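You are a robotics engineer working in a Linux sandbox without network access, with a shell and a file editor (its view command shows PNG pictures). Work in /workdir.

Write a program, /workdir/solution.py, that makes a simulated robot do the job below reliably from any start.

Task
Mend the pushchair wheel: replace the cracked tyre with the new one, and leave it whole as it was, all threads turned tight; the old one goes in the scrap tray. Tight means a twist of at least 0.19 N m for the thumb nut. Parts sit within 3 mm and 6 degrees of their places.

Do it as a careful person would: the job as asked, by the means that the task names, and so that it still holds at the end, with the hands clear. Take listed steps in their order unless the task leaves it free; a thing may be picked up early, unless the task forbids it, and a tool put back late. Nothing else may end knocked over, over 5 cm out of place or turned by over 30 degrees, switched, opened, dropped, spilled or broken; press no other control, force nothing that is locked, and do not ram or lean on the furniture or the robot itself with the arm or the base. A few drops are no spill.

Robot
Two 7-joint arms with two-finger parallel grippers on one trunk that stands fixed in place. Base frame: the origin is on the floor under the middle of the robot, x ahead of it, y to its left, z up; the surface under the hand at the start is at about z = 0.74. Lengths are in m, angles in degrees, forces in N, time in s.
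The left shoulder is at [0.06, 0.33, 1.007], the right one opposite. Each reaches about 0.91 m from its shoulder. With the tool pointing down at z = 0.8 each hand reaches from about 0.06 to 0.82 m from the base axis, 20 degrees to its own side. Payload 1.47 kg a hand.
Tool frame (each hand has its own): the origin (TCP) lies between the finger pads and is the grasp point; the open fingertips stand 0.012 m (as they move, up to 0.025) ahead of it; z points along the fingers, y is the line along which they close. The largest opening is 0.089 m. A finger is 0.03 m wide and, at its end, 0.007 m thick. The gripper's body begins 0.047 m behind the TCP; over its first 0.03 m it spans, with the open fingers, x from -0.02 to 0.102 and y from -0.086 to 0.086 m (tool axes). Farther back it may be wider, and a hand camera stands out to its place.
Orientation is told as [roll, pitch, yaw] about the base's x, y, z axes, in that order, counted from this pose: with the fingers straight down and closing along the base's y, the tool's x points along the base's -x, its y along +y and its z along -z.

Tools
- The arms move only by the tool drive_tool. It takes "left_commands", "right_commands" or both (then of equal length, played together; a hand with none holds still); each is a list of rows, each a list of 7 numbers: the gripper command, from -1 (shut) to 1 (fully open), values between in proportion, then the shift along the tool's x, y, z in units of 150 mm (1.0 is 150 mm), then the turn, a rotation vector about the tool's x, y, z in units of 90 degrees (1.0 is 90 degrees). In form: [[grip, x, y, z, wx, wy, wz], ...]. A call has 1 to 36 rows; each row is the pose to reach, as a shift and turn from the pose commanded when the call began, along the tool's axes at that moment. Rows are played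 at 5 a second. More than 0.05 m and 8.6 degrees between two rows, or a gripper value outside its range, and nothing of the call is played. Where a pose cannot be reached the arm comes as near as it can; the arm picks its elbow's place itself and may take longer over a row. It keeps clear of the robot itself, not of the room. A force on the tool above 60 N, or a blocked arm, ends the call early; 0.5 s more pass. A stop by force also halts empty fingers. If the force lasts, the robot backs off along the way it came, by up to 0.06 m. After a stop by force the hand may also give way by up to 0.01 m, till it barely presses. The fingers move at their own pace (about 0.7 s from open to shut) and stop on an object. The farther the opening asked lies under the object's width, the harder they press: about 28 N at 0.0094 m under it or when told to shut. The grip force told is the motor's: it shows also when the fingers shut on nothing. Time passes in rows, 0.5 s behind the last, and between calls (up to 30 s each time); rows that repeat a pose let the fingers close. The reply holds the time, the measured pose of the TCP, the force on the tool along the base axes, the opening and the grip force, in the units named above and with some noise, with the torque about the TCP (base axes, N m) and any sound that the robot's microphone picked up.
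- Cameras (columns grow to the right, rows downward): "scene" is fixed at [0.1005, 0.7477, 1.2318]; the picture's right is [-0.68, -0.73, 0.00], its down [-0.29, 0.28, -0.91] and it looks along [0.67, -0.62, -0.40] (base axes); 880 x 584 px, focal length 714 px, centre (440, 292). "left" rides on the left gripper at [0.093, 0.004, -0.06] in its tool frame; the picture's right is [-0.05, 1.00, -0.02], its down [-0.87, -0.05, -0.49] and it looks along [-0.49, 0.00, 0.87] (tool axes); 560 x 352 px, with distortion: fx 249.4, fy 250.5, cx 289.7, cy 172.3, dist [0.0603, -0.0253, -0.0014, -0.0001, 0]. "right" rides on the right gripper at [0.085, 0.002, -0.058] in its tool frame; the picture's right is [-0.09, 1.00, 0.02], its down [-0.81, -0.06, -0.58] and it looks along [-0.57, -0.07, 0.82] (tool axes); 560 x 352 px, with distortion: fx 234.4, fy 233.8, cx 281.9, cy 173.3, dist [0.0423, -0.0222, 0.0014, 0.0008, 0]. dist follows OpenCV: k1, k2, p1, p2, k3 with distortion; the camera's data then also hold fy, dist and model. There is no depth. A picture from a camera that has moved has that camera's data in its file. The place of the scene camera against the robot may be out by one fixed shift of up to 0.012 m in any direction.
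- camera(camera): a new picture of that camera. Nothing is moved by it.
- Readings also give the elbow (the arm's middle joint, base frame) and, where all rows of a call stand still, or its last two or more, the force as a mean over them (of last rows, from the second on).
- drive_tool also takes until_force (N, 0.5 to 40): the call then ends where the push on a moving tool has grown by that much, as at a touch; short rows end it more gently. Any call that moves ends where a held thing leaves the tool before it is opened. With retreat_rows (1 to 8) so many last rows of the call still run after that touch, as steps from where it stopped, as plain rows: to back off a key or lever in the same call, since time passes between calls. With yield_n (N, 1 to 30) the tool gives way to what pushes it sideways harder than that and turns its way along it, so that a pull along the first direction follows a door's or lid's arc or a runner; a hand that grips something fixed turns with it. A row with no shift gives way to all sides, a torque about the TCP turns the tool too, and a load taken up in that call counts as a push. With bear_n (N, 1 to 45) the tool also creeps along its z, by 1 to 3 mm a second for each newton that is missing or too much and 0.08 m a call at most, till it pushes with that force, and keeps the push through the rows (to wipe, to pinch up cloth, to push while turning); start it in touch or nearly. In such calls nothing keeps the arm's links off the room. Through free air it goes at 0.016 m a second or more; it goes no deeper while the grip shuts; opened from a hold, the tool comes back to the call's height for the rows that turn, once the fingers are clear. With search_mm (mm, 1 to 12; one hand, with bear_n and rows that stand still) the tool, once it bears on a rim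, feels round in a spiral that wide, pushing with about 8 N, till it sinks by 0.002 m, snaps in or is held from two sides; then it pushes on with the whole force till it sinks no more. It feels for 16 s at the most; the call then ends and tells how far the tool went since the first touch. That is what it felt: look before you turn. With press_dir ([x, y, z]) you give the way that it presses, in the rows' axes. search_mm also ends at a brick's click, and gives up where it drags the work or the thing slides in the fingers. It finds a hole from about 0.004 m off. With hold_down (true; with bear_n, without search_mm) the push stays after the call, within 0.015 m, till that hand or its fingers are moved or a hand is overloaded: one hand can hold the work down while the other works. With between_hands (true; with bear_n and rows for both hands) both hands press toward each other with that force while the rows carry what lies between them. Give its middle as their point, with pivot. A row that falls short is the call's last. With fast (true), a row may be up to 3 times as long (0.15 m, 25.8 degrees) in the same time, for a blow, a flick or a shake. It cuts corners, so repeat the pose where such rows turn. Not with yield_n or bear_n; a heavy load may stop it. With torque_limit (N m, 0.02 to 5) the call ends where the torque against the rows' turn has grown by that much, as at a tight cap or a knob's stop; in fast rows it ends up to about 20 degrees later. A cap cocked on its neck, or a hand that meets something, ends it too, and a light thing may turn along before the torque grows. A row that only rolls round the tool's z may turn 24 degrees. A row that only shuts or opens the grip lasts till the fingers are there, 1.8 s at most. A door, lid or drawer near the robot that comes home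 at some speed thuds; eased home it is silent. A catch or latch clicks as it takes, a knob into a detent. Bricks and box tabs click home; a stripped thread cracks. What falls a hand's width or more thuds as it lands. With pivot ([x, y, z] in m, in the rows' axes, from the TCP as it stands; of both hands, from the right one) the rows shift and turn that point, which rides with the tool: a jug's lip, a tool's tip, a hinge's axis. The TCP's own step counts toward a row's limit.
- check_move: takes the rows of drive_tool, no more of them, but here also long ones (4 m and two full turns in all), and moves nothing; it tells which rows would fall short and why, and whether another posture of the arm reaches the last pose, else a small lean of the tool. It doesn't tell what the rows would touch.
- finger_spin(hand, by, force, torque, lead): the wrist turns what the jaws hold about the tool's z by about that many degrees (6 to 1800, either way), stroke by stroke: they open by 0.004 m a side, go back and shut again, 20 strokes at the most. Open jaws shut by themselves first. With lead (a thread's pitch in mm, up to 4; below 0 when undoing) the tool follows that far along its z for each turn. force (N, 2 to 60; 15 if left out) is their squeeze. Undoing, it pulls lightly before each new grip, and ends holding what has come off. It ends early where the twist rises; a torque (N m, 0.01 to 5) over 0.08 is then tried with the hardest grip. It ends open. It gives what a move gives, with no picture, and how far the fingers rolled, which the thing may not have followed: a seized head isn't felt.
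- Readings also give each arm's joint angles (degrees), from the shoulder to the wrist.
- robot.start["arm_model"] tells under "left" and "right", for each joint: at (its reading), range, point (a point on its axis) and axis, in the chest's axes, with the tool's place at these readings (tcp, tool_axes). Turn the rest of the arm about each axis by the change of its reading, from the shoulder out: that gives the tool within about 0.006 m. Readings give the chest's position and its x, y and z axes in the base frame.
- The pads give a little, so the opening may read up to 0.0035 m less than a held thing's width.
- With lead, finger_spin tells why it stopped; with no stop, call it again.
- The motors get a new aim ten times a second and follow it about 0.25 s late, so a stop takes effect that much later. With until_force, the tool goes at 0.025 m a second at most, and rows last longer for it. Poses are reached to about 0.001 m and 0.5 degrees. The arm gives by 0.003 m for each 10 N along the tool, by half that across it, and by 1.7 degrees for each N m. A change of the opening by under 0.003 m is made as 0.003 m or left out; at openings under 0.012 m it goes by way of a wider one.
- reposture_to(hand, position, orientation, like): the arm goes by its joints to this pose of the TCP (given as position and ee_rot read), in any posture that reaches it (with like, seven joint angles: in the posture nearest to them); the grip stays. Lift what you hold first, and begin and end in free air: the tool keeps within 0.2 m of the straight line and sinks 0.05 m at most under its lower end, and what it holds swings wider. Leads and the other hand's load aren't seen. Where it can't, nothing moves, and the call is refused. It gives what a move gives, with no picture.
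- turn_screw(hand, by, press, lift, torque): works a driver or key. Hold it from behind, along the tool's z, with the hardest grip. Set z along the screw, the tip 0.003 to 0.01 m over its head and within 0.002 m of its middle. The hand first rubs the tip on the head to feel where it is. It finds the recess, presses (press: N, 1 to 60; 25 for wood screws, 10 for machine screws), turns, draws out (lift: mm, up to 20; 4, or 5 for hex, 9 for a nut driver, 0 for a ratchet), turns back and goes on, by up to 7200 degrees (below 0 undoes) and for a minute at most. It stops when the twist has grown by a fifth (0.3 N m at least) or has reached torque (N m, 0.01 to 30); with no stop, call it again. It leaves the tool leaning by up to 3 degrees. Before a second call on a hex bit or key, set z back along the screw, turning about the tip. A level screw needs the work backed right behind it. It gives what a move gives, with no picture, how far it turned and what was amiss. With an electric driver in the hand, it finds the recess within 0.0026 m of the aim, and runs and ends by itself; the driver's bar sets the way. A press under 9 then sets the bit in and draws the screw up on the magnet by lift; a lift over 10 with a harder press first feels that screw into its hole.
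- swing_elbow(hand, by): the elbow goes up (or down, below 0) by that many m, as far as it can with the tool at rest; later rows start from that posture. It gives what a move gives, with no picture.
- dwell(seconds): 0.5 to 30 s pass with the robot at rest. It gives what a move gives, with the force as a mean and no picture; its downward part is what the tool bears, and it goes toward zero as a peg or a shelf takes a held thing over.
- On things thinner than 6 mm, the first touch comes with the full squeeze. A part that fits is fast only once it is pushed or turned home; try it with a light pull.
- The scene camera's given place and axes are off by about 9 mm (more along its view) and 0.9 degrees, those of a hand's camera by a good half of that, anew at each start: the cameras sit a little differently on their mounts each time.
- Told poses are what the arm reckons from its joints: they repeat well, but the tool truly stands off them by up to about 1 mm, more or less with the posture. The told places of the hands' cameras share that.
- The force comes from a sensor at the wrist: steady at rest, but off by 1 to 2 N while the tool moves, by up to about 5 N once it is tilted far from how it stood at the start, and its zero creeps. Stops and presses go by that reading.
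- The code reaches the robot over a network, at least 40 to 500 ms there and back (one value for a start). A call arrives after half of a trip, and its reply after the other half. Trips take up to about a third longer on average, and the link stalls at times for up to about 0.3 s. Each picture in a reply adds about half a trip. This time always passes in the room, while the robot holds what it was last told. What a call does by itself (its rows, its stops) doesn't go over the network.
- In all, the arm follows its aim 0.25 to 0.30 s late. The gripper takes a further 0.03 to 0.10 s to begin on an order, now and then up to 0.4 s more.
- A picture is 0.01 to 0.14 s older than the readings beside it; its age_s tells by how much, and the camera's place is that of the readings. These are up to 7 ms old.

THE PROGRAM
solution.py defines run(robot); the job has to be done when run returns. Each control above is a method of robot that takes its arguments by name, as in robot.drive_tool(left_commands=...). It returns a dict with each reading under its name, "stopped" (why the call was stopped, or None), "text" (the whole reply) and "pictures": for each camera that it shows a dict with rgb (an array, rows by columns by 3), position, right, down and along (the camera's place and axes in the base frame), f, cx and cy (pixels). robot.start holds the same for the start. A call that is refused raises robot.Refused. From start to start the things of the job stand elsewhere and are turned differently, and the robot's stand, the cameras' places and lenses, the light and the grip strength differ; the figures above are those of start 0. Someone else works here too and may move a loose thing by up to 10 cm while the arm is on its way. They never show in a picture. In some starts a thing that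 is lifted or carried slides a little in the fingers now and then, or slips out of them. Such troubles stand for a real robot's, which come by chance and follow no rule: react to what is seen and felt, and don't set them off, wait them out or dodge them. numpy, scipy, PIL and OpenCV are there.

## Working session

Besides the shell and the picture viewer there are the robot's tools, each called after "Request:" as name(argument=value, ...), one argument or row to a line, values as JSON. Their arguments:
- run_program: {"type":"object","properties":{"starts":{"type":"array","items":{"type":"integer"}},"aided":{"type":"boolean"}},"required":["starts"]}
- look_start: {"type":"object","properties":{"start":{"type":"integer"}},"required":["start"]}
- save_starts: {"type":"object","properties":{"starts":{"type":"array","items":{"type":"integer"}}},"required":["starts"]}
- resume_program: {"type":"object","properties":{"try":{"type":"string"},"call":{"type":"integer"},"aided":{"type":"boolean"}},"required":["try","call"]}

Start 0 reads:
time: 0.0
left_position: [0.4016, 0.4026, 1.1104]
left_ee_rot: [0.0, 0.0, 0.0]
left_contact_force: [0.1, 0.0, -0.1]
left_wrist_torque: [0.01, 0.01, 0.0]
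left_finger_gap: 0.0888
left_finger_force: 0.0
left_joint angles: [-55.2, -29.9, 31.2, 116.4, 15.0, 89.8, 152.4]
left_elbow: [0.0211, 0.226, 1.2829]
right_position: [0.4628, 0.005, 1.0708]
right_ee_rot: [0.0, 0.0, 0.0]
right_contact_force: [0.0, 0.1, 0.0]
right_wrist_torque: [-0.01, -0.01, 0.0]
right_finger_gap: 0.0888
right_finger_force: 0.1
right_joint angles: [28.7, 9.3, 12.4, 88.8, -2.0, 82.1, -138.8]
right_elbow: [0.1399, -0.2729, 1.2878]
chest position: [0.0002, 0.0001, 1.0069]
chest axes: [[1.0, 0.0, 0.0], [0.0, 1.0, 0.0], [0.0, 0.0, 1.0]]
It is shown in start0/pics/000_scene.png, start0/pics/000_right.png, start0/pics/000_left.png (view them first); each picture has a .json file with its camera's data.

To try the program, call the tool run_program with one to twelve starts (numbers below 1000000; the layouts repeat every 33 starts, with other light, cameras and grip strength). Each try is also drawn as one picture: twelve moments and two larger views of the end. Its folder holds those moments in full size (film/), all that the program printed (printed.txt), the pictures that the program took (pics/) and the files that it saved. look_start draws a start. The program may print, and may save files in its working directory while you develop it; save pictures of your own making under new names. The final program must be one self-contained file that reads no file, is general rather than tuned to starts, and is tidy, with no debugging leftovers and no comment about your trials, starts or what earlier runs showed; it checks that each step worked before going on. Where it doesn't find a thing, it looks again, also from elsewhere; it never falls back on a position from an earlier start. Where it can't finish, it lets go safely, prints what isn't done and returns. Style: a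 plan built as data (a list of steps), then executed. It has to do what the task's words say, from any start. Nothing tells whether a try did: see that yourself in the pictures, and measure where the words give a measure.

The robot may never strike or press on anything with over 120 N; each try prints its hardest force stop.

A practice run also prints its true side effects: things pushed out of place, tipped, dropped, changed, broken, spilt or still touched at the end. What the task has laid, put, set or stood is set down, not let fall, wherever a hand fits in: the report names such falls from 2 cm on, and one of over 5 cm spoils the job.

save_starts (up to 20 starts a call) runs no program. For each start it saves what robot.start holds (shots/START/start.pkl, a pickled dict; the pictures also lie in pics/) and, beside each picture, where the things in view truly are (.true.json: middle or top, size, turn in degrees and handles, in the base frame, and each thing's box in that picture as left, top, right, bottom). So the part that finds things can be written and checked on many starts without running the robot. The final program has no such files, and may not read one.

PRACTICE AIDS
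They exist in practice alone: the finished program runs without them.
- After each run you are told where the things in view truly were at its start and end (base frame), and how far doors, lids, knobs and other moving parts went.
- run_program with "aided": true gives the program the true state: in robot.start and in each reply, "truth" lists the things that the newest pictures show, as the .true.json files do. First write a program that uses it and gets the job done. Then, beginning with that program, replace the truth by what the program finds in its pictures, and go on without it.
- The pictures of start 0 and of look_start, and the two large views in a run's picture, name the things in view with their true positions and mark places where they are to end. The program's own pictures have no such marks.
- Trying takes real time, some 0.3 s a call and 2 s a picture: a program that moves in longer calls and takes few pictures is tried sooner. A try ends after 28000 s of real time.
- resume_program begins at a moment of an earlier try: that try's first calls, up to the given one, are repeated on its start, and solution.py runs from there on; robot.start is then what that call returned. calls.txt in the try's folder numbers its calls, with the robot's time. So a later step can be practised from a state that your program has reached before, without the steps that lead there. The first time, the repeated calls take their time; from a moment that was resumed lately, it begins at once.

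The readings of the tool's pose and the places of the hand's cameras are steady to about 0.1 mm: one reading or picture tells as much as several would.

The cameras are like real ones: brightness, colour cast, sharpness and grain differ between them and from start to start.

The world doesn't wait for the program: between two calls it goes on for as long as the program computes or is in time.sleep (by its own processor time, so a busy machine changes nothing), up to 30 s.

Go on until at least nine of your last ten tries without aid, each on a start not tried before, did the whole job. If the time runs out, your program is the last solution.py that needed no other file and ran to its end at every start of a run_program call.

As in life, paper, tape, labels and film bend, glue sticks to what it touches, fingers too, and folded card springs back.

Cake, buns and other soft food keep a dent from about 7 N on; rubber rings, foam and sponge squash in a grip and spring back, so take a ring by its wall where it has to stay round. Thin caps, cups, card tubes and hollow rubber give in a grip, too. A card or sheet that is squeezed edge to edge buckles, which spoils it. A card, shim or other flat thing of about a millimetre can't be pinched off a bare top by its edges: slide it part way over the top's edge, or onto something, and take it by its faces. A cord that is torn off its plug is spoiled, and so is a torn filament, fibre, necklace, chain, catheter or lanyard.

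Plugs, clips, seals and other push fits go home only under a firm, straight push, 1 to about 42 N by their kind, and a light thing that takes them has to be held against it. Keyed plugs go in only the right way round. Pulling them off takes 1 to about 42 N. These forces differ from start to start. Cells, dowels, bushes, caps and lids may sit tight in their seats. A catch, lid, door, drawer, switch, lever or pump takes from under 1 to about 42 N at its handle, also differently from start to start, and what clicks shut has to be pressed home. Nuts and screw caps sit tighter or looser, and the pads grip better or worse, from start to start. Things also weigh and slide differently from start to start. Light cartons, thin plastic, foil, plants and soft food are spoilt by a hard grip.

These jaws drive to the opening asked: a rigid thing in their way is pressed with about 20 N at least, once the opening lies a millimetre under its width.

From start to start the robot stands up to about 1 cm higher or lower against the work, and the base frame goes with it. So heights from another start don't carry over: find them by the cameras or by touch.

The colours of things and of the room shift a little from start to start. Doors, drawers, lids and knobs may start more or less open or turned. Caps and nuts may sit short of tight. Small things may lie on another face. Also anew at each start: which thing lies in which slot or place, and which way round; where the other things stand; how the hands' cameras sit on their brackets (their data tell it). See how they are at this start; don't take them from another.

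```bash
cd /workdir; ls -laR . | head -50; cat start0/pics/*.json; nproc; python3 -V
```

```text
.:
total 16
drwxr-xr-x  4 agent agent 4096 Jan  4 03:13 .
drwxr-xr-x 22 root  root  4096 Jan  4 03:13 ..
drwxr-xr-x  2 agent agent 4096 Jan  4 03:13 pics
drwxr-xr-x  3 agent agent 4096 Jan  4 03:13 start0

./pics:
total 8
drwxr-xr-x 2 agent agent 4096 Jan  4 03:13 .
drwxr-xr-x 4 agent agent 4096 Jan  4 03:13 ..

./start0:
total 12
drwxr-xr-x 3 agent agent 4096 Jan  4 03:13 .
drwxr-xr-x 4 agent agent 4096 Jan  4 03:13 ..
drwxr-xr-x 2 agent agent 4096 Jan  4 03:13 pics

./start0/pics:
total 1240
drwxr-xr-x 2 agent agent   4096 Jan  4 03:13 .
drwxr-xr-x 3 agent agent   4096 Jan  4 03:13 ..
-rw-r--r-- 1 agent agent    279 Jan  1  1970 000_left.json
-rw-r--r-- 1 agent agent 298821 Jan  1  1970 000_left.png
-rw-r--r-- 1 agent agent    275 Jan  1  1970 000_right.json
-rw-r--r-- 1 agent agent 298780 Jan  1  1970 000_right.png
-rw-r--r-- 1 agent agent    198 Jan  1  1970 000_scene.json
-rw-r--r-- 1 agent agent 651138 Jan  1  1970 000_scene.png
{"position": [0.3089, 0.4058, 1.1699], "right": [0.0487, 0.9985, 0.0228], "down": [0.8724, -0.0536, 0.4858], "along": [0.4863, -0.0038, -0.8738], "f": 249.4, "cx": 289.7, "cy": 172.3, "fy": 250.5, "dist": [0.0603, -0.0253, -0.0014, -0.0001, 0], "model": "radial", "age_s": 0.019}{"position": [0.3788, 0.0072, 1.129], "right": [0.092, 0.9956, -0.0166], "down": [0.8126, -0.0653, 0.5792], "along": [0.5756, -0.0667, -0.815], "f": 234.4, "cx": 281.9, "cy": 173.3, "fy": 233.8, "dist": [0.0423, -0.0222, 0.0014, 0.0008, 0], "model": "radial", "age_s": 0.045}{"position": [0.1005, 0.7477, 1.2318], "right": [-0.6829, -0.7305, 0.0], "down": [-0.295, 0.2758, -0.9148], "along": [0.6683, -0.6247, -0.4039], "f": 714.4, "cx": 440.0, "cy": 292.0, "age_s": 0.029}2
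Python 3.13.15
```

View /workdir/start0/pics/000_scene.png

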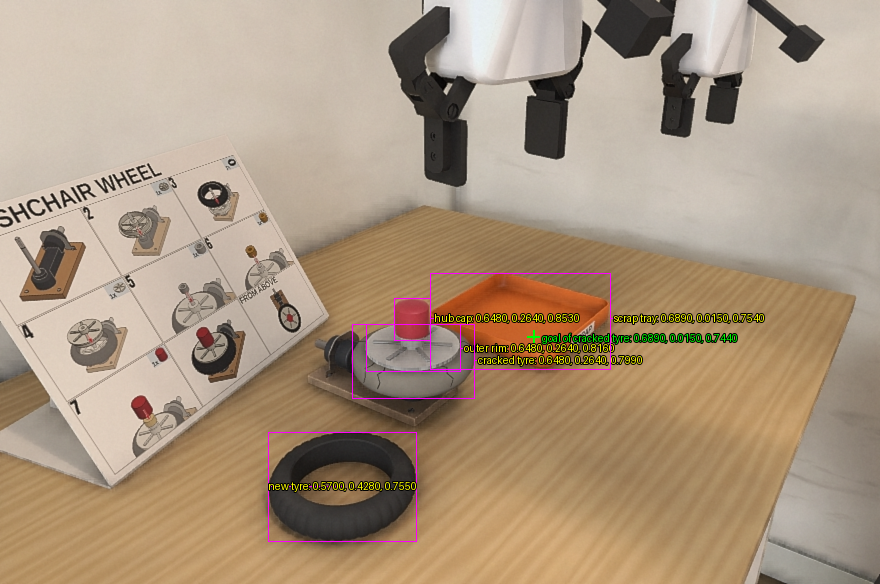

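View /workdir/start0/pics/000_right.png

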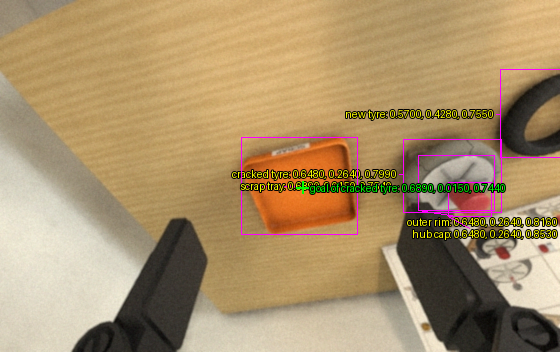

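View /workdir/start0/pics/000_left.png

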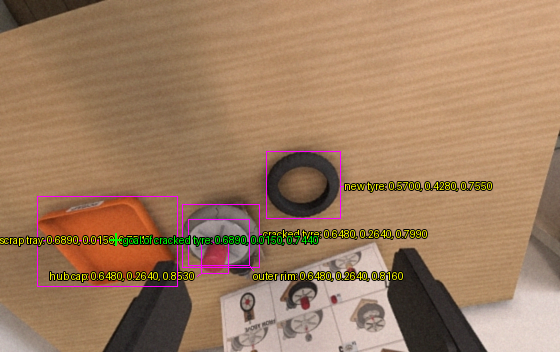

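Request:
save_starts(
  starts=[0,1,2,3,4,5,6,7,8,9,10,11,12,13,14,15,16,17,18,19],
)

```text
shots/0: start.pkl, pics/000_scene.true.json, pics/000_right.true.json, pics/000_left.true.json
shots/1: start.pkl, pics/000_scene.true.json, pics/000_right.true.json, pics/000_left.true.json
shots/2: start.pkl, pics/000_scene.true.json, pics/000_right.true.json, pics/000_left.true.json
shots/3: start.pkl, pics/000_scene.true.json, pics/000_right.true.json, pics/000_left.true.json
shots/4: start.pkl, pics/000_scene.true.json, pics/000_right.true.json, pics/000_left.true.json
shots/5: start.pkl, pics/000_scene.true.json, pics/000_right.true.json, pics/000_left.true.json
shots/6: start.pkl, pics/000_scene.true.json, pics/000_right.true.json, pics/000_left.true.json
shots/7: start.pkl, pics/000_scene.true.json, pics/000_right.true.json, pics/000_left.true.json
shots/8: start.pkl, pics/000_scene.true.json, pics/000_right.true.json, pics/000_left.true.json
shots/9: start.pkl, pics/000_scene.true.json, pics/000_right.true.json, pics/000_left.true.json
shots/10: start.pkl, pics/000_scene.true.json, pics/000_right.true.json, pics/000_left.true.json
shots/11: start.pkl, pics/000_scene.true.json, pics/000_right.true.json, pics/000_left.true.json
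shots/12: start.pkl, pics/000_scene.true.json, pics/000_right.true.json, pics/000_left.true.json
shots/13: start.pkl, pics/000_scene.true.json, pics/000_right.true.json, pics/000_left.true.json
shots/14: start.pkl, pics/000_scene.true.json, pics/000_right.true.json, pics/000_left.true.json
shots/15: start.pkl, pics/000_scene.true.json, pics/000_right.true.json, pics/000_left.true.json
shots/16: start.pkl, pics/000_scene.true.json, pics/000_right.true.json, pics/000_left.true.json
shots/17: start.pkl, pics/000_scene.true.json, pics/000_right.true.json, pics/000_left.true.json
shots/18: start.pkl, pics/000_scene.true.json, pics/000_right.true.json, pics/000_left.true.json
shots/19: start.pkl, pics/000_scene.true.json, pics/000_right.true.json, pics/000_left.true.json
```

```bash
cd /workdir; python3 -c "
from PIL import Image
im=Image.open('start0/pics/000_scene.png').crop((0,130,340,500)).resize((1360,1480),Image.LANCZOS); im.save('/tmp/card.png')"
```

```text
(no output)
```

View /tmp/card.png

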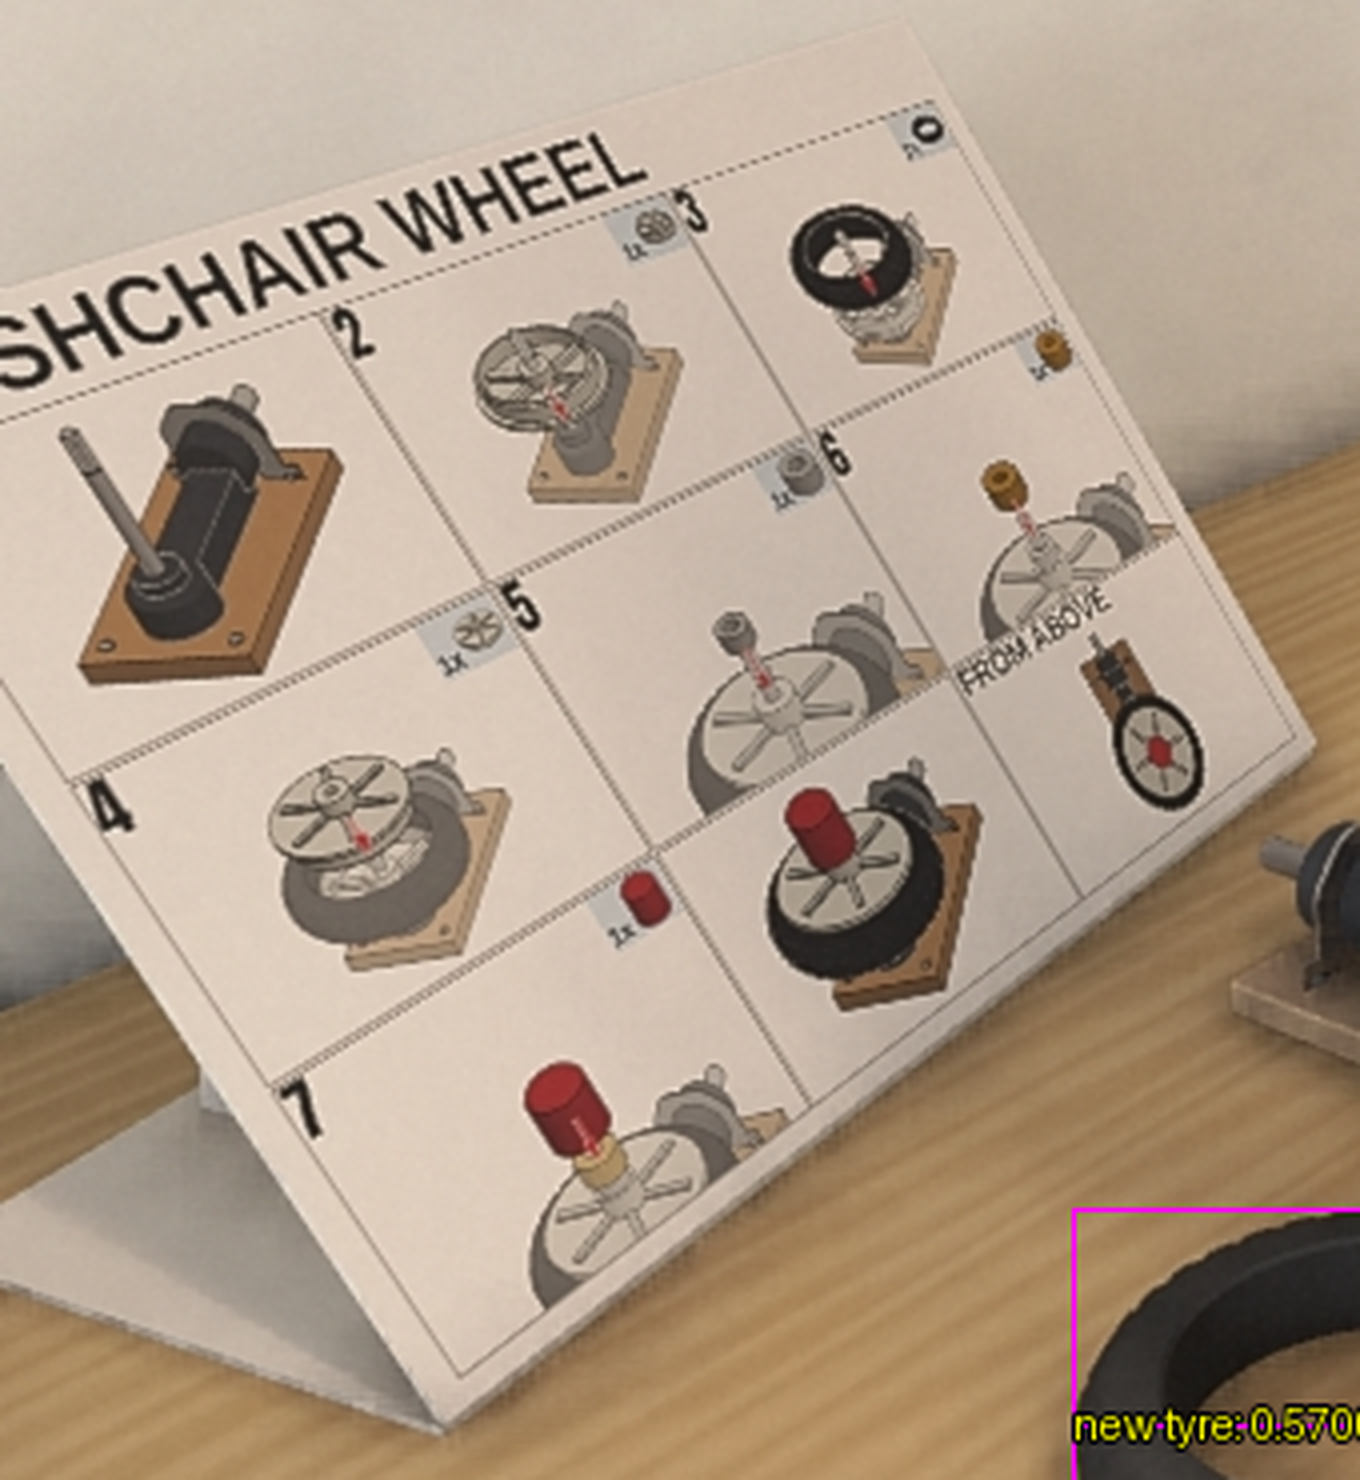

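```bash
cd /workdir; cat shots/0/pics/000_scene.true.json; echo; python3 -c "
import pickle
d=pickle.load(open('shots/0/start.pkl','rb'))
for k,v in d.items():
    if k=='pictures':
        for c,p in v.items(): print(c,{a:(b if a!='rgb' else b.shape) for a,b in p.items()})
    else: print(k,':',v)
"; ls shots/0 shots/0/pics
```

```text
{"time_s": 0.0, "things": [{"name": "new tyre", "centre": [0.57, 0.428, 0.755], "size": [0.144, 0.144, 0.03], "yaw": 1.0, "tilt": 0, "foot_top_z": [0.74, 0.77], "box": [268, 432, 416, 541]}, {"name": "outer rim", "centre": [0.648, 0.264, 0.816], "size": [0.11, 0.11, 0.032], "yaw": -79.0, "tilt": 0, "foot_top_z": [0.8, 0.832], "box": [366, 324, 460, 371]}, {"name": "hub cap", "centre": [0.648, 0.264, 0.853], "size": [0.04, 0.04, 0.036], "yaw": -79.0, "tilt": 0, "foot_top_z": [0.835, 0.871], "box": [394, 298, 430, 340]}, {"name": "cracked tyre", "centre": [0.648, 0.264, 0.799], "size": [0.144, 0.144, 0.03], "yaw": -79.0, "tilt": 0, "foot_top_z": [0.784, 0.814], "box": [352, 324, 474, 398]}, {"name": "scrap", "top": [0.689, 0.015, 0.744], "size": [0.194, 0.194], "yaw": -80.0}, {"name": "scrap tray", "centre": [0.689, 0.015, 0.754], "size": [0.2, 0.2, 0.028], "yaw": -80.0, "tilt": 0, "foot_top_z": [0.74, 0.768], "box": [430, 273, 610, 369]}]}
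stopped : None
text : time: 0.0
left_position: [0.4016, 0.4026, 1.1104]
left_ee_rot: [0.0, 0.0, 0.0]
left_contact_force: [0.1, 0.0, -0.1]
left_wrist_torque: [0.01, 0.01, 0.0]
left_finger_gap: 0.0888
left_finger_force: 0.0
left_joint angles: [-55.2, -29.9, 31.2, 116.4, 15.0, 89.8, 152.4]
left_elbow: [0.0211, 0.226, 1.2829]
right_position: [0.4628, 0.005, 1.0708]
right_ee_rot: [0.0, 0.0, 0.0]
right_contact_force: [0.0, 0.1, 0.0]
right_wrist_torque: [-0.01, -0.01, 0.0]
right_finger_gap: 0.0888
right_finger_force: 0.1
right_joint angles: [28.7, 9.3, 12.4, 88.8, -2.0, 82.1, -138.8]
right_elbow: [0.1399, -0.2729, 1.2878]
chest position: [0.0002, 0.0001, 1.0069]
chest axes: [[1.0, 0.0, 0.0], [0.0, 1.0, 0.0], [0.0, 0.0, 1.0]]
time : 0.0
left_position : [0.4016, 0.4026, 1.1104]
left_ee_rot : [0.0, 0.0, 0.0]
left_contact_force : [0.1, 0.0, -0.1]
left_wrist_torque : [0.01, 0.01, 0.0]
left_finger_gap : 0.0888
left_finger_force : 0.0
left_joint angles : [-55.2, -29.9, 31.2, 116.4, 15.0, 89.8, 152.4]
left_elbow : [0.0211, 0.226, 1.2829]
right_position : [0.4628, 0.005, 1.0708]
right_ee_rot : [0.0, 0.0, 0.0]
right_contact_force : [0.0, 0.1, 0.0]
right_wrist_torque : [-0.01, -0.01, 0.0]
right_finger_gap : 0.0888
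right_finger_force : 0.1
right_joint angles : [28.7, 9.3, 12.4, 88.8, -2.0, 82.1, -138.8]
right_elbow : [0.1399, -0.2729, 1.2878]
chest position : [0.0002, 0.0001, 1.0069]
chest axes : [[1.0, 0.0, 0.0], [0.0, 1.0, 0.0], [0.0, 0.0, 1.0]]
scene {'position': array([0.1005, 0.7477, 1.2318]), 'right': array([-0.6829, -0.7305,  0.    ]), 'down': array([-0.295 ,  0.2758, -0.9148]), 'along': array([ 0.6683, -0.6247, -0.4039]), 'f': 714.4, 'cx': 440.0, 'cy': 292.0, 'age_s': 0.029, 'rgb': (584, 880, 3)}
right {'position': array([0.3788, 0.0072, 1.129 ]), 'right': array([ 0.092 ,  0.9956, -0.0166]), 'down': array([ 0.8126, -0.0653,  0.5792]), 'along': array([ 0.5756, -0.0667, -0.815 ]), 'f': 234.4, 'cx': 281.9, 'cy': 173.3, 'fy': 233.8, 'dist': array([ 0.0423, -0.0222,  0.0014,  0.0008,  0.    ]), 'model': 'radial', 'age_s': 0.045, 'rgb': (352, 560, 3)}
left {'position': array([0.3089, 0.4058, 1.1699]), 'right': array([0.0487, 0.9985, 0.0228]), 'down': array([ 0.8724, -0.0536,  0.4858]), 'along': array([ 0.4863, -0.0038, -0.8738]), 'f': 249.4, 'cx': 289.7, 'cy': 172.3, 'fy': 250.5, 'dist': array([ 0.0603, -0.0253, -0.0014, -0.0001,  0.    ]), 'model': 'radial', 'age_s': 0.019, 'rgb': (352, 560, 3)}
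arm_model : {'left': {'at': [-55.22, -29.94, 31.15, 116.41, 15.0, 89.81, 152.4], 'range': [[-175.0, 175.0], [-116.0, 118.0], [-175.0, 175.0], [-3.0, 181.0], [-175.0, 175.0], [-95.0, 178.0], [-175.0, 175.0]], 'point': [[0.06, 0.33, 0.0], [0.06, 0.33, 0.0], [-0.0234, 0.2099, 0.2539], [0.0211, 0.2264, 0.2763], [0.3341, 0.3675, 0.3502], [0.3341, 0.3675, 0.3502], [0.4015, 0.4027, 0.2532]], 'axis': [[0.0, 0.0, -1.0], [-0.8213, 0.5705, 0.0], [0.2847, 0.4099, -0.8666], [-0.4471, 0.8564, 0.2582], [-0.8861, -0.4635, 0.0029], [-0.4635, 0.8861, -0.0006], [-0.0006, 0.0003, 1.0]], 'slides': [False, False, False, False, False, False, False], 'tcp': [0.4016, 0.4027, 0.1034], 'tool_axes': [[-1.0, -0.0003, -0.0006], [-0.0003, 1.0, -0.0003], [0.0006, -0.0003, -1.0]]}, 'right': {'at': [28.66, 9.29, 12.4, 88.82, -1.99, 82.14, -138.84], 'range': [[-175.0, 175.0], [-116.0, 118.0], [-175.0, 175.0], [-3.0, 181.0], [-175.0, 175.0], [-95.0, 178.0], [-175.0, 175.0]], 'point': [[0.06, -0.33, 0.0], [0.06, -0.33, 0.0], [0.1015, -0.3073, 0.2892], [0.1405, -0.2732, 0.2809], [0.4057, -0.0449, 0.3106], [0.4057, -0.0449, 0.3106], [0.4628, 0.0051, 0.2135]], 'axis': [[0.0, 0.0, 1.0], [-0.4796, 0.8775, 0.0], [0.1416, 0.0774, 0.9869], [-0.6543, 0.7554, 0.0346], [0.7456, 0.6521, -0.1373], [-0.6583, 0.7528, 0.0002], [-0.0006, -0.0003, -1.0]], 'slides': [False, False, False, False, False, False, False], 'tcp': [0.4627, 0.0051, 0.0637], 'tool_axes': [[-1.0, -0.0001, 0.0006], [-0.0001, 1.0, -0.0003], [-0.0006, -0.0003, -1.0]]}}
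shots/0:
pics
start.pkl

shots/0/pics:
000_left.json
000_left.png
000_left.true.json
000_right.json
000_right.png
000_right.true.json
000_scene.json
000_scene.png
000_scene.true.json
```

Request:
save_starts(
  starts=[20,21,22,23,24,25,26,27,28,29,30,31,32],
)

```text
shots/20: start.pkl, pics/000_scene.true.json, pics/000_right.true.json, pics/000_left.true.json
shots/21: start.pkl, pics/000_scene.true.json, pics/000_right.true.json, pics/000_left.true.json
shots/22: start.pkl, pics/000_scene.true.json, pics/000_right.true.json, pics/000_left.true.json
shots/23: start.pkl, pics/000_scene.true.json, pics/000_right.true.json, pics/000_left.true.json
shots/24: start.pkl, pics/000_scene.true.json, pics/000_right.true.json, pics/000_left.true.json
shots/25: start.pkl, pics/000_scene.true.json, pics/000_right.true.json, pics/000_left.true.json
shots/26: start.pkl, pics/000_scene.true.json, pics/000_right.true.json, pics/000_left.true.json
shots/27: start.pkl, pics/000_scene.true.json, pics/000_right.true.json, pics/000_left.true.json
shots/28: start.pkl, pics/000_scene.true.json, pics/000_right.true.json, pics/000_left.true.json
shots/29: start.pkl, pics/000_scene.true.json, pics/000_right.true.json, pics/000_left.true.json
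shots/30: start.pkl, pics/000_scene.true.json, pics/000_right.true.json, pics/000_left.true.json
shots/31: start.pkl, pics/000_scene.true.json, pics/000_right.true.json, pics/000_left.true.json
shots/32: start.pkl, pics/000_scene.true.json, pics/000_right.true.json, pics/000_left.true.json
```

```bash
cd /workdir; cat > /tmp/ov.py <<'E'
import pickle,json,numpy as np
from PIL import Image,ImageDraw
ims=[]
for s in range(33):
    d=pickle.load(open(f'shots/{s}/start.pkl','rb'))
    T={}
    for c in ('scene','left','right'):
        for t in json.load(open(f'shots/{s}/pics/000_{c}.true.json'))['things']: T[t['name']]=t
    print(s,'L',d['left_position'],d['left_ee_rot'],'R',d['right_position'],d['right_ee_rot'], 'cam',d['pictures']['scene']['position'],d['pictures']['scene']['along'])
    for n,t in T.items():
        if n!='scrap': print('     ',n,t.get('centre'),t['size'],t['yaw'],t.get('foot_top_z'))
    im=Image.fromarray(d['pictures']['scene']['rgb']).resize((587,389)); ImageDraw.Draw(im).text((5,5),str(s),fill='red'); ims.append(im)
for k in range(3):
    W=Image.new('RGB',(587*3,389*4))
    for i,im in enumerate(ims[k*12:k*12+12]): W.paste(im,(587*(i%3),389*(i//3)))
    W.save(f'/tmp/ov{k}.png')
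E
python3 /tmp/ov.py
```

```text
0 L [0.4016, 0.4026, 1.1104] [0.0, 0.0, 0.0] R [0.4628, 0.005, 1.0708] [0.0, 0.0, 0.0] cam [0.1005 0.7477 1.2318] [ 0.6683 -0.6247 -0.4039]
      new tyre [0.57, 0.428, 0.755] [0.144, 0.144, 0.03] 1.0 [0.74, 0.77]
      outer rim [0.648, 0.264, 0.816] [0.11, 0.11, 0.032] -79.0 [0.8, 0.832]
      hub cap [0.648, 0.264, 0.853] [0.04, 0.04, 0.036] -79.0 [0.835, 0.871]
      cracked tyre [0.648, 0.264, 0.799] [0.144, 0.144, 0.03] -79.0 [0.784, 0.814]
      scrap tray [0.689, 0.015, 0.754] [0.2, 0.2, 0.028] -80.0 [0.74, 0.768]
1 L [0.4529, 0.462, 1.0382] [0.0, 0.0, 0.2] R [0.4619, -0.0243, 1.0946] [0.0, 0.0, 0.0] cam [-0.1345  1.2166  1.3627] [ 0.6168 -0.7056 -0.3488]
      new tyre [0.775, 0.555, 0.745] [0.144, 0.144, 0.03] -38.0 [0.73, 0.76]
      outer rim [0.621, 0.285, 0.806] [0.11, 0.11, 0.032] -81.0 [0.79, 0.822]
      hub cap [0.621, 0.285, 0.843] [0.04, 0.04, 0.036] -81.0 [0.825, 0.861]
      cracked tyre [0.621, 0.285, 0.789] [0.144, 0.144, 0.03] -81.0 [0.774, 0.804]
      scrap tray [0.603, 0.082, 0.744] [0.2, 0.2, 0.028] -72.0 [0.73, 0.758]
2 L [0.3648, 0.1409, 1.0921] [0.0, 0.1, -0.1] R [0.3571, -0.1601, 1.125] [0.0, 0.0, 0.0] cam [ 0.0561 -0.6599  1.2485] [ 0.5978  0.6947 -0.3999]
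      new tyre [0.684, -0.318, 0.747] [0.144, 0.144, 0.03] -88.0 [0.732, 0.762]
      outer rim [0.649, -0.092, 0.808] [0.11, 0.11, 0.032] -84.0 [0.792, 0.824]
      hub cap [0.649, -0.092, 0.845] [0.04, 0.04, 0.036] -84.0 [0.827, 0.863]
      cracked tyre [0.649, -0.092, 0.791] [0.144, 0.144, 0.03] -84.0 [0.776, 0.806]
3 L [0.4174, 0.493, 1.112] [-0.1, -0.1, 0.1] R [0.3898, -0.0378, 1.0721] [0.0, 0.1, -0.1] cam [ 0.0712 -0.4982  1.0994] [ 0.5934  0.7741 -0.2205]
      inner rim [0.646, 0.207, 0.786] [0.11, 0.11, 0.018] -78.0 [0.777, 0.795]
      new tyre [0.699, -0.06, 0.752] [0.144, 0.144, 0.03] 0.0 [0.737, 0.767]
      outer rim [0.646, 0.207, 0.813] [0.11, 0.11, 0.032] -78.0 [0.797, 0.829]
      hub cap [0.646, 0.207, 0.85] [0.04, 0.04, 0.036] -78.0 [0.831, 0.868]
      cracked tyre [0.646, 0.207, 0.796] [0.144, 0.144, 0.03] -78.0 [0.781, 0.811]
      scrap tray [0.609, 0.429, 0.751] [0.2, 0.2, 0.028] -92.0 [0.737, 0.765]
4 L [0.4072, 0.2198, 1.0477] [0.0, 0.0, 0.1] R [0.3778, -0.1025, 1.1247] [-0.1, 0.0, 0.0] cam [ 0.115  -0.5038  1.222 ] [ 0.5946  0.6936 -0.4067]
      new tyre [0.702, 0.347, 0.752] [0.144, 0.144, 0.03] 78.0 [0.737, 0.767]
      outer rim [0.64, 0.12, 0.813] [0.11, 0.11, 0.032] -93.0 [0.797, 0.829]
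      hub cap [0.64, 0.12, 0.85] [0.04, 0.04, 0.036] -93.0 [0.832, 0.868]
      cracked tyre [0.64, 0.12, 0.796] [0.144, 0.144, 0.03] -93.0 [0.781, 0.811]
5 L [0.3686, 0.1319, 1.1337] [0.1, 0.0, 0.0] R [0.4254, -0.1818, 1.0588] [0.0, 0.0, 0.0] cam [-0.1239  0.7592  1.3537] [ 0.622  -0.6866 -0.3764]
      new tyre [0.572, -0.378, 0.763] [0.144, 0.144, 0.03] -40.0 [0.748, 0.778]
      outer rim [0.635, -0.107, 0.824] [0.11, 0.11, 0.032] -85.0 [0.808, 0.84]
      hub cap [0.635, -0.107, 0.861] [0.04, 0.04, 0.036] -85.0 [0.842, 0.879]
      cracked tyre [0.635, -0.107, 0.807] [0.144, 0.144, 0.03] -85.0 [0.792, 0.822]
      scrap tray [0.532, 0.101, 0.762] [0.2, 0.2, 0.028] -71.0 [0.748, 0.776]
6 L [0.3369, 0.1989, 1.1469] [0.0, 0.0, 0.0] R [0.4553, -0.0834, 1.0477] [0.0, 0.0, 0.0] cam [0.0542 0.7129 1.1856] [ 0.6841 -0.6595 -0.3115]
      new tyre [0.686, 0.392, 0.751] [0.144, 0.144, 0.03] 28.0 [0.736, 0.766]
      outer rim [0.71, 0.136, 0.812] [0.11, 0.11, 0.032] -82.0 [0.796, 0.828]
      hub cap [0.71, 0.136, 0.849] [0.04, 0.04, 0.036] -82.0 [0.831, 0.867]
      cracked tyre [0.71, 0.136, 0.795] [0.144, 0.144, 0.03] -82.0 [0.78, 0.81]
      scrap tray [0.655, -0.113, 0.75] [0.2, 0.2, 0.028] -111.0 [0.736, 0.764]
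7 L [0.413, 0.2094, 1.0536] [0.0, 0.0, 0.0] R [0.371, -0.1237, 1.1426] [0.0, 0.0, 0.0] cam [0.2699 1.0314 1.3749] [ 0.2281 -0.8887 -0.3978]
      new tyre [0.612, 0.177, 0.752] [0.144, 0.144, 0.03] 160.0 [0.737, 0.767]
      outer rim [0.61, 0.028, 0.813] [0.11, 0.11, 0.032] -92.0 [0.797, 0.829]
      hub cap [0.61, 0.028, 0.85] [0.04, 0.04, 0.036] -92.0 [0.831, 0.868]
      cracked tyre [0.61, 0.028, 0.796] [0.144, 0.144, 0.03] -92.0 [0.781, 0.811]
      scrap tray [0.529, -0.159, 0.751] [0.2, 0.2, 0.028] -80.0 [0.737, 0.765]
8 L [0.3755, 0.1126, 1.1554] [-0.1, 0.0, 0.2] R [0.3505, -0.1739, 1.123] [0.0, -0.1, 0.0] cam [0.2256 0.6968 1.2069] [ 0.4692 -0.8068 -0.3591]
      new tyre [0.522, -0.279, 0.758] [0.144, 0.144, 0.03] 1.0 [0.743, 0.773]
      outer rim [0.652, -0.102, 0.819] [0.11, 0.11, 0.032] -91.0 [0.803, 0.835]
      hub cap [0.652, -0.102, 0.856] [0.04, 0.04, 0.036] -91.0 [0.838, 0.874]
      cracked tyre [0.652, -0.102, 0.802] [0.144, 0.144, 0.03] -91.0 [0.787, 0.817]
9 L [0.4946, 0.3883, 1.0663] [0.1, -0.1, 0.2] R [0.3803, -0.0942, 1.0718] [-0.1, -0.1, 0.0] cam [0.1569 0.7601 1.2216] [ 0.5434 -0.7166 -0.4373]
      new tyre [0.597, 0.356, 0.752] [0.144, 0.144, 0.03] -148.0 [0.737, 0.767]
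      outer rim [0.622, 0.228, 0.813] [0.11, 0.11, 0.032] -85.0 [0.797, 0.829]
      hub cap [0.622, 0.228, 0.85] [0.04, 0.04, 0.036] -85.0 [0.831, 0.868]
      cracked tyre [0.622, 0.228, 0.796] [0.144, 0.144, 0.03] -85.0 [0.781, 0.811]
10 L [0.3108, 0.4341, 1.1463] [0.0, 0.1, 0.0] R [0.4619, 0.0195, 1.0886] [0.0, 0.0, 0.1] cam [0.1266 0.9464 1.0913] [ 0.6301 -0.7466 -0.2137]
      inner rim [0.636, 0.375, 0.779] [0.11, 0.11, 0.018] -75.0 [0.77, 0.788]
      new tyre [0.611, 0.549, 0.745] [0.144, 0.144, 0.03] 24.0 [0.73, 0.76]
      outer rim [0.636, 0.375, 0.806] [0.11, 0.11, 0.032] -75.0 [0.79, 0.822]
      hub cap [0.636, 0.375, 0.843] [0.04, 0.04, 0.036] -75.0 [0.825, 0.861]
      cracked tyre [0.636, 0.375, 0.789] [0.144, 0.144, 0.03] -75.0 [0.774, 0.804]
      scrap tray [0.707, 0.134, 0.744] [0.2, 0.2, 0.028] -112.0 [0.73, 0.758]
11 L [0.3839, 0.3336, 1.1542] [-0.1, -0.1, 0.0] R [0.3835, -0.0786, 1.1367] [0.0, 0.0, 0.0] cam [0.1243 0.7527 1.2794] [ 0.6031 -0.6746 -0.4257]
      new tyre [0.658, -0.128, 0.756] [0.144, 0.144, 0.03] 109.0 [0.741, 0.771]
      outer rim [0.643, 0.123, 0.817] [0.11, 0.11, 0.032] -85.0 [0.801, 0.833]
      hub cap [0.643, 0.123, 0.854] [0.04, 0.04, 0.036] -85.0 [0.836, 0.873]
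      cracked tyre [0.643, 0.123, 0.8] [0.144, 0.144, 0.03] -85.0 [0.785, 0.815]
12 L [0.4319, 0.1657, 1.0643] [0.0, 0.0, -0.1] R [0.4164, -0.2021, 1.0582] [0.0, 0.0, 0.0] cam [0.1603 0.8825 1.2974] [ 0.4465 -0.8304 -0.3332]
      new tyre [0.62, -0.285, 0.752] [0.144, 0.144, 0.03] -26.0 [0.737, 0.767]
      outer rim [0.649, -0.078, 0.813] [0.11, 0.11, 0.032] -96.0 [0.797, 0.829]
      hub cap [0.649, -0.078, 0.85] [0.04, 0.04, 0.036] -96.0 [0.832, 0.868]
      cracked tyre [0.649, -0.078, 0.796] [0.144, 0.144, 0.03] -96.0 [0.781, 0.811]
      scrap tray [0.677, 0.082, 0.751] [0.2, 0.2, 0.028] -97.0 [0.737, 0.765]
13 L [0.5008, 0.3769, 1.0532] [0.0, 0.0, 0.0] R [0.3795, -0.0949, 1.1455] [-0.1, 0.0, 0.0] cam [0.2576 0.8333 1.1697] [ 0.4903 -0.8045 -0.3352]
      new tyre [0.498, 0.35, 0.762] [0.144, 0.144, 0.03] 165.0 [0.747, 0.777]
      outer rim [0.662, 0.171, 0.823] [0.11, 0.11, 0.032] -83.0 [0.807, 0.839]
      hub cap [0.662, 0.171, 0.86] [0.04, 0.04, 0.036] -83.0 [0.842, 0.878]
      cracked tyre [0.662, 0.171, 0.806] [0.144, 0.144, 0.03] -83.0 [0.791, 0.821]
14 L [0.3951, 0.2411, 1.0696] [0.0, 0.0, 0.0] R [0.3796, -0.0944, 1.1316] [0.1, -0.1, 0.1] cam [-0.1125  0.9457  1.4309] [ 0.6009 -0.6695 -0.4367]
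      new tyre [0.554, 0.37, 0.764] [0.144, 0.144, 0.03] -75.0 [0.749, 0.779]
      outer rim [0.644, 0.162, 0.825] [0.11, 0.11, 0.032] -81.0 [0.809, 0.841]
      hub cap [0.644, 0.162, 0.862] [0.04, 0.04, 0.036] -81.0 [0.844, 0.88]
      cracked tyre [0.644, 0.162, 0.808] [0.144, 0.144, 0.03] -81.0 [0.793, 0.823]
15 L [0.336, 0.2017, 1.1188] [0.0, 0.0, 0.0] R [0.3789, -0.0989, 1.0678] [0.0, 0.0, 0.1] cam [-0.0703  0.9809  1.2842] [ 0.5803 -0.7524 -0.3116]
      new tyre [0.592, 0.326, 0.762] [0.144, 0.144, 0.03] -85.0 [0.747, 0.777]
      outer rim [0.644, 0.146, 0.823] [0.11, 0.11, 0.032] -85.0 [0.807, 0.839]
      hub cap [0.644, 0.146, 0.86] [0.04, 0.04, 0.036] -85.0 [0.842, 0.878]
      cracked tyre [0.644, 0.146, 0.806] [0.144, 0.144, 0.03] -85.0 [0.791, 0.821]
      scrap tray [0.636, -0.054, 0.761] [0.2, 0.2, 0.028] -111.0 [0.747, 0.775]
16 L [0.3958, 0.3629, 1.0736] [0.0, -0.1, 0.0] R [0.4603, 0.0476, 1.0449] [0.0, 0.0, 0.0] cam [0.1092 0.8603 1.1656] [ 0.6272 -0.7117 -0.3163]
      new tyre [0.655, -0.006, 0.751] [0.144, 0.144, 0.03] -115.0 [0.736, 0.766]
      outer rim [0.625, 0.243, 0.812] [0.11, 0.11, 0.032] -81.0 [0.796, 0.828]
      hub cap [0.625, 0.243, 0.849] [0.04, 0.04, 0.036] -81.0 [0.831, 0.867]
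      cracked tyre [0.625, 0.243, 0.795] [0.144, 0.144, 0.03] -81.0 [0.78, 0.81]
      scrap tray [0.603, 0.462, 0.75] [0.2, 0.2, 0.028] -85.0 [0.736, 0.764]
17 L [0.3858, 0.2554, 1.0932] [0.0, 0.0, 0.0] R [0.3855, -0.0649, 1.1567] [0.0, 0.0, 0.0] cam [0.2385 0.8616 1.1294] [ 0.4739 -0.8423 -0.2569]
      new tyre [0.637, 0.371, 0.76] [0.144, 0.144, 0.03] -25.0 [0.745, 0.775]
      outer rim [0.635, 0.159, 0.821] [0.11, 0.11, 0.032] -92.0 [0.805, 0.837]
      hub cap [0.635, 0.159, 0.858] [0.04, 0.04, 0.036] -92.0 [0.84, 0.877]
      cracked tyre [0.635, 0.159, 0.804] [0.144, 0.144, 0.03] -92.0 [0.789, 0.819]
18 L [0.4301, 0.2483, 1.101] [0.0, 0.1, 0.1] R [0.358, -0.1579, 1.1049] [-0.1, 0.1, -0.1] cam [0.1297 0.7467 1.1045] [ 0.5907 -0.769  -0.2443]
      inner rim [0.618, 0.085, 0.789] [0.11, 0.11, 0.018] -89.0 [0.78, 0.798]
      new tyre [0.57, 0.315, 0.755] [0.144, 0.144, 0.03] 42.0 [0.74, 0.77]
      outer rim [0.618, 0.085, 0.816] [0.11, 0.11, 0.032] -89.0 [0.8, 0.832]
      hub cap [0.618, 0.085, 0.853] [0.04, 0.04, 0.036] -89.0 [0.835, 0.871]
      cracked tyre [0.618, 0.085, 0.799] [0.144, 0.144, 0.03] -89.0 [0.784, 0.814]
19 L [0.3854, 0.2564, 1.0764] [0.0, 0.0, 0.1] R [0.3805, -0.0931, 1.0793] [0.0, 0.1, 0.1] cam [0.0696 0.6416 1.1983] [ 0.6647 -0.6628 -0.3448]
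      new tyre [0.631, 0.311, 0.751] [0.144, 0.144, 0.03] -100.0 [0.736, 0.766]
      outer rim [0.658, 0.159, 0.812] [0.11, 0.11, 0.032] -77.0 [0.796, 0.828]
      hub cap [0.658, 0.159, 0.849] [0.04, 0.04, 0.036] -77.0 [0.831, 0.867]
      cracked tyre [0.658, 0.159, 0.795] [0.144, 0.144, 0.03] -77.0 [0.78, 0.81]
20 L [0.4185, 0.198, 1.1345] [0.0, 0.0, 0.0] R [0.4356, -0.1542, 1.0524] [-0.1, 0.0, 0.1] cam [5.0000e-04 1.0420e+00 1.3923e+00] [ 0.5776 -0.7129 -0.3976]
      new tyre [0.702, 0.378, 0.756] [0.144, 0.144, 0.03] -63.0 [0.741, 0.771]
      outer rim [0.695, 0.116, 0.817] [0.11, 0.11, 0.032] -94.0 [0.801, 0.833]
      hub cap [0.695, 0.116, 0.854] [0.04, 0.04, 0.036] -94.0 [0.835, 0.872]
      cracked tyre [0.695, 0.116, 0.8] [0.144, 0.144, 0.03] -94.0 [0.785, 0.815]
      scrap tray [0.661, -0.085, 0.755] [0.2, 0.2, 0.028] -90.0 [0.741, 0.769]
21 L [0.3764, 0.1072, 1.0847] [0.0, 0.0, 0.0] R [0.3838, -0.3049, 1.1079] [-0.1, 0.0, -0.1] cam [ 0.1768 -0.8     1.1857] [ 0.4816  0.7879 -0.3837]
      new tyre [0.503, -0.362, 0.752] [0.144, 0.144, 0.03] 87.0 [0.737, 0.767]
      outer rim [0.609, -0.168, 0.813] [0.11, 0.11, 0.032] -90.0 [0.797, 0.829]
      hub cap [0.609, -0.168, 0.85] [0.04, 0.04, 0.036] -90.0 [0.831, 0.868]
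      cracked tyre [0.609, -0.168, 0.796] [0.144, 0.144, 0.03] -90.0 [0.781, 0.811]
      scrap tray [0.558, 0.098, 0.751] [0.2, 0.2, 0.028] -90.0 [0.737, 0.765]
22 L [0.3455, 0.1844, 1.1285] [0.0, 0.0, 0.0] R [0.3782, -0.1003, 1.0818] [0.0, 0.0, 0.0] cam [0.203  0.7192 1.2226] [ 0.5014 -0.7777 -0.3791]
      new tyre [0.524, 0.265, 0.764] [0.144, 0.144, 0.03] -76.0 [0.749, 0.779]
      outer rim [0.651, 0.073, 0.825] [0.11, 0.11, 0.032] -85.0 [0.809, 0.841]
      hub cap [0.651, 0.073, 0.862] [0.04, 0.04, 0.036] -85.0 [0.844, 0.88]
      cracked tyre [0.651, 0.073, 0.808] [0.144, 0.144, 0.03] -85.0 [0.793, 0.823]
      scrap tray [0.613, -0.151, 0.763] [0.2, 0.2, 0.028] -129.0 [0.749, 0.777]
23 L [0.4447, 0.4551, 1.0967] [0.0, 0.0, 0.1] R [0.3913, -0.0092, 1.141] [0.0, 0.0, 0.1] cam [0.0997 0.7976 1.1985] [ 0.5977 -0.6943 -0.401 ]
      new tyre [0.417, 0.393, 0.763] [0.144, 0.144, 0.03] 149.0 [0.748, 0.778]
      outer rim [0.61, 0.267, 0.824] [0.11, 0.11, 0.032] -82.0 [0.808, 0.84]
      hub cap [0.61, 0.267, 0.861] [0.04, 0.04, 0.036] -82.0 [0.843, 0.879]
      cracked tyre [0.61, 0.267, 0.807] [0.144, 0.144, 0.03] -82.0 [0.792, 0.822]
24 L [0.4735, 0.4535, 1.083] [0.0, -0.1, -0.1] R [0.463, -0.0023, 1.1171] [0.0, 0.0, -0.1] cam [0.1899 0.9767 1.1737] [ 0.5091 -0.8035 -0.3086]
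      new tyre [0.588, 0.522, 0.763] [0.144, 0.144, 0.03] -142.0 [0.748, 0.778]
      outer rim [0.68, 0.298, 0.824] [0.11, 0.11, 0.032] -79.0 [0.808, 0.84]
      hub cap [0.68, 0.298, 0.861] [0.04, 0.04, 0.036] -79.0 [0.843, 0.879]
      cracked tyre [0.68, 0.298, 0.807] [0.144, 0.144, 0.03] -79.0 [0.792, 0.822]
      scrap tray [0.667, 0.066, 0.762] [0.2, 0.2, 0.028] -111.0 [0.748, 0.776]
25 L [0.4405, 0.1417, 1.0425] [0.0, 0.0, 0.0] R [0.3688, -0.1319, 1.0765] [0.0, 0.0, -0.3] cam [0.5306 0.8247 1.0695] [ 0.2545 -0.9499 -0.1816]
      inner rim [0.663, 0.064, 0.784] [0.11, 0.11, 0.018] -98.0 [0.775, 0.793]
      new tyre [0.711, 0.214, 0.75] [0.144, 0.144, 0.03] 176.0 [0.735, 0.765]
      outer rim [0.663, 0.064, 0.811] [0.11, 0.11, 0.032] -98.0 [0.795, 0.827]
      hub cap [0.663, 0.064, 0.848] [0.04, 0.04, 0.036] -98.0 [0.83, 0.866]
      cracked tyre [0.663, 0.064, 0.794] [0.144, 0.144, 0.03] -98.0 [0.779, 0.809]
      scrap tray [0.622, -0.213, 0.749] [0.2, 0.2, 0.028] -120.0 [0.735, 0.763]
26 L [0.3763, 0.1079, 1.0887] [-0.1, 0.0, 0.0] R [0.401, -0.2323, 1.1079] [0.1, -0.1, -0.1] cam [0.2597 0.5688 1.2192] [ 0.4692 -0.7908 -0.393 ]
      new tyre [0.702, -0.42, 0.749] [0.144, 0.144, 0.03] -152.0 [0.734, 0.764]
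      outer rim [0.675, -0.169, 0.81] [0.11, 0.11, 0.032] -88.0 [0.794, 0.826]
      hub cap [0.675, -0.169, 0.847] [0.04, 0.04, 0.036] -88.0 [0.829, 0.865]
      cracked tyre [0.675, -0.169, 0.793] [0.144, 0.144, 0.03] -88.0 [0.778, 0.808]
      scrap tray [0.598, 0.1, 0.748] [0.2, 0.2, 0.028] -89.0 [0.734, 0.762]
27 L [0.5094, 0.0939, 1.0407] [0.0, 0.0, 0.1] R [0.4303, -0.2682, 1.0697] [0.0, 0.0, 0.0] cam [0.3982 0.6142 1.2163] [ 0.3455 -0.8575 -0.3812]
      new tyre [0.657, -0.451, 0.746] [0.144, 0.144, 0.03] 45.0 [0.731, 0.761]
      outer rim [0.682, -0.165, 0.807] [0.11, 0.11, 0.032] -85.0 [0.791, 0.823]
      hub cap [0.682, -0.165, 0.844] [0.04, 0.04, 0.036] -85.0 [0.826, 0.862]
      cracked tyre [0.682, -0.165, 0.79] [0.144, 0.144, 0.03] -85.0 [0.775, 0.805]
      scrap tray [0.717, 0.047, 0.745] [0.2, 0.2, 0.028] -58.0 [0.731, 0.759]
28 L [0.3664, 0.3717, 1.0882] [0.0, 0.0, 0.0] R [0.4612, -0.0358, 1.1201] [-0.1, 0.1, 0.0] cam [-0.1354  0.6052  1.1255] [ 0.855  -0.4229 -0.3001]
      inner rim [0.637, 0.284, 0.799] [0.11, 0.11, 0.018] -77.0 [0.79, 0.808]
      new tyre [0.455, 0.457, 0.765] [0.144, 0.144, 0.03] -34.0 [0.75, 0.78]
      outer rim [0.637, 0.284, 0.826] [0.11, 0.11, 0.032] -77.0 [0.81, 0.842]
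      hub cap [0.637, 0.284, 0.862] [0.04, 0.04, 0.036] -77.0 [0.844, 0.881]
      cracked tyre [0.637, 0.284, 0.809] [0.144, 0.144, 0.03] -77.0 [0.794, 0.824]
      scrap tray [0.654, 0.004, 0.764] [0.2, 0.2, 0.028] -79.0 [0.75, 0.778]
29 L [0.3788, 0.0988, 1.124] [0.0, 0.0, 0.0] R [0.4451, -0.2427, 1.0867] [0.0, 0.0, -0.1] cam [0.3014 0.5753 1.2939] [ 0.3335 -0.8143 -0.475 ]
      new tyre [0.624, -0.414, 0.754] [0.144, 0.144, 0.03] -41.0 [0.739, 0.769]
      outer rim [0.616, -0.144, 0.815] [0.11, 0.11, 0.032] -87.0 [0.799, 0.831]
      hub cap [0.616, -0.144, 0.852] [0.04, 0.04, 0.036] -87.0 [0.834, 0.87]
      cracked tyre [0.616, -0.144, 0.798] [0.144, 0.144, 0.03] -87.0 [0.783, 0.813]
      scrap tray [0.578, 0.06, 0.753] [0.2, 0.2, 0.028] -107.0 [0.739, 0.767]
30 L [0.3795, 0.099, 1.1245] [0.0, 0.0, -0.1] R [0.3915, -0.2463, 1.1103] [0.1, 0.0, 0.0] cam [0.3774 0.5849 1.1791] [ 0.3561 -0.8774 -0.3215]
      new tyre [0.642, -0.486, 0.763] [0.144, 0.144, 0.03] -96.0 [0.748, 0.778]
      outer rim [0.679, -0.168, 0.824] [0.11, 0.11, 0.032] -96.0 [0.808, 0.84]
      hub cap [0.679, -0.168, 0.861] [0.04, 0.04, 0.036] -96.0 [0.843, 0.879]
      cracked tyre [0.679, -0.168, 0.807] [0.144, 0.144, 0.03] -96.0 [0.792, 0.822]
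31 L [0.3437, 0.1863, 1.1406] [-0.1, 0.1, 0.1] R [0.3845, -0.0743, 1.0729] [0.0, 0.0, 0.0] cam [0.0807 0.6559 1.2397] [ 0.612  -0.6813 -0.4016]
      new tyre [0.535, 0.273, 0.764] [0.144, 0.144, 0.03] 131.0 [0.749, 0.779]
      outer rim [0.63, 0.131, 0.825] [0.11, 0.11, 0.032] -90.0 [0.809, 0.841]
      hub cap [0.63, 0.131, 0.862] [0.04, 0.04, 0.036] -90.0 [0.844, 0.88]
      cracked tyre [0.63, 0.131, 0.808] [0.144, 0.144, 0.03] -90.0 [0.793, 0.823]
      scrap tray [0.584, -0.053, 0.763] [0.2, 0.2, 0.028] -101.0 [0.749, 0.777]
32 L [0.3738, 0.2729, 1.1298] [0.0, 0.0, 0.1] R [0.3786, -0.0983, 1.087] [0.0, -0.1, 0.0] cam [0.0677 1.1982 1.3278] [ 0.4886 -0.7996 -0.3491]
      new tyre [0.658, 0.445, 0.75] [0.144, 0.144, 0.03] 48.0 [0.735, 0.765]
      outer rim [0.676, 0.166, 0.811] [0.11, 0.11, 0.032] -85.0 [0.795, 0.827]
      hub cap [0.676, 0.166, 0.848] [0.04, 0.04, 0.036] -85.0 [0.829, 0.866]
      cracked tyre [0.676, 0.166, 0.794] [0.144, 0.144, 0.03] -85.0 [0.779, 0.809]
```

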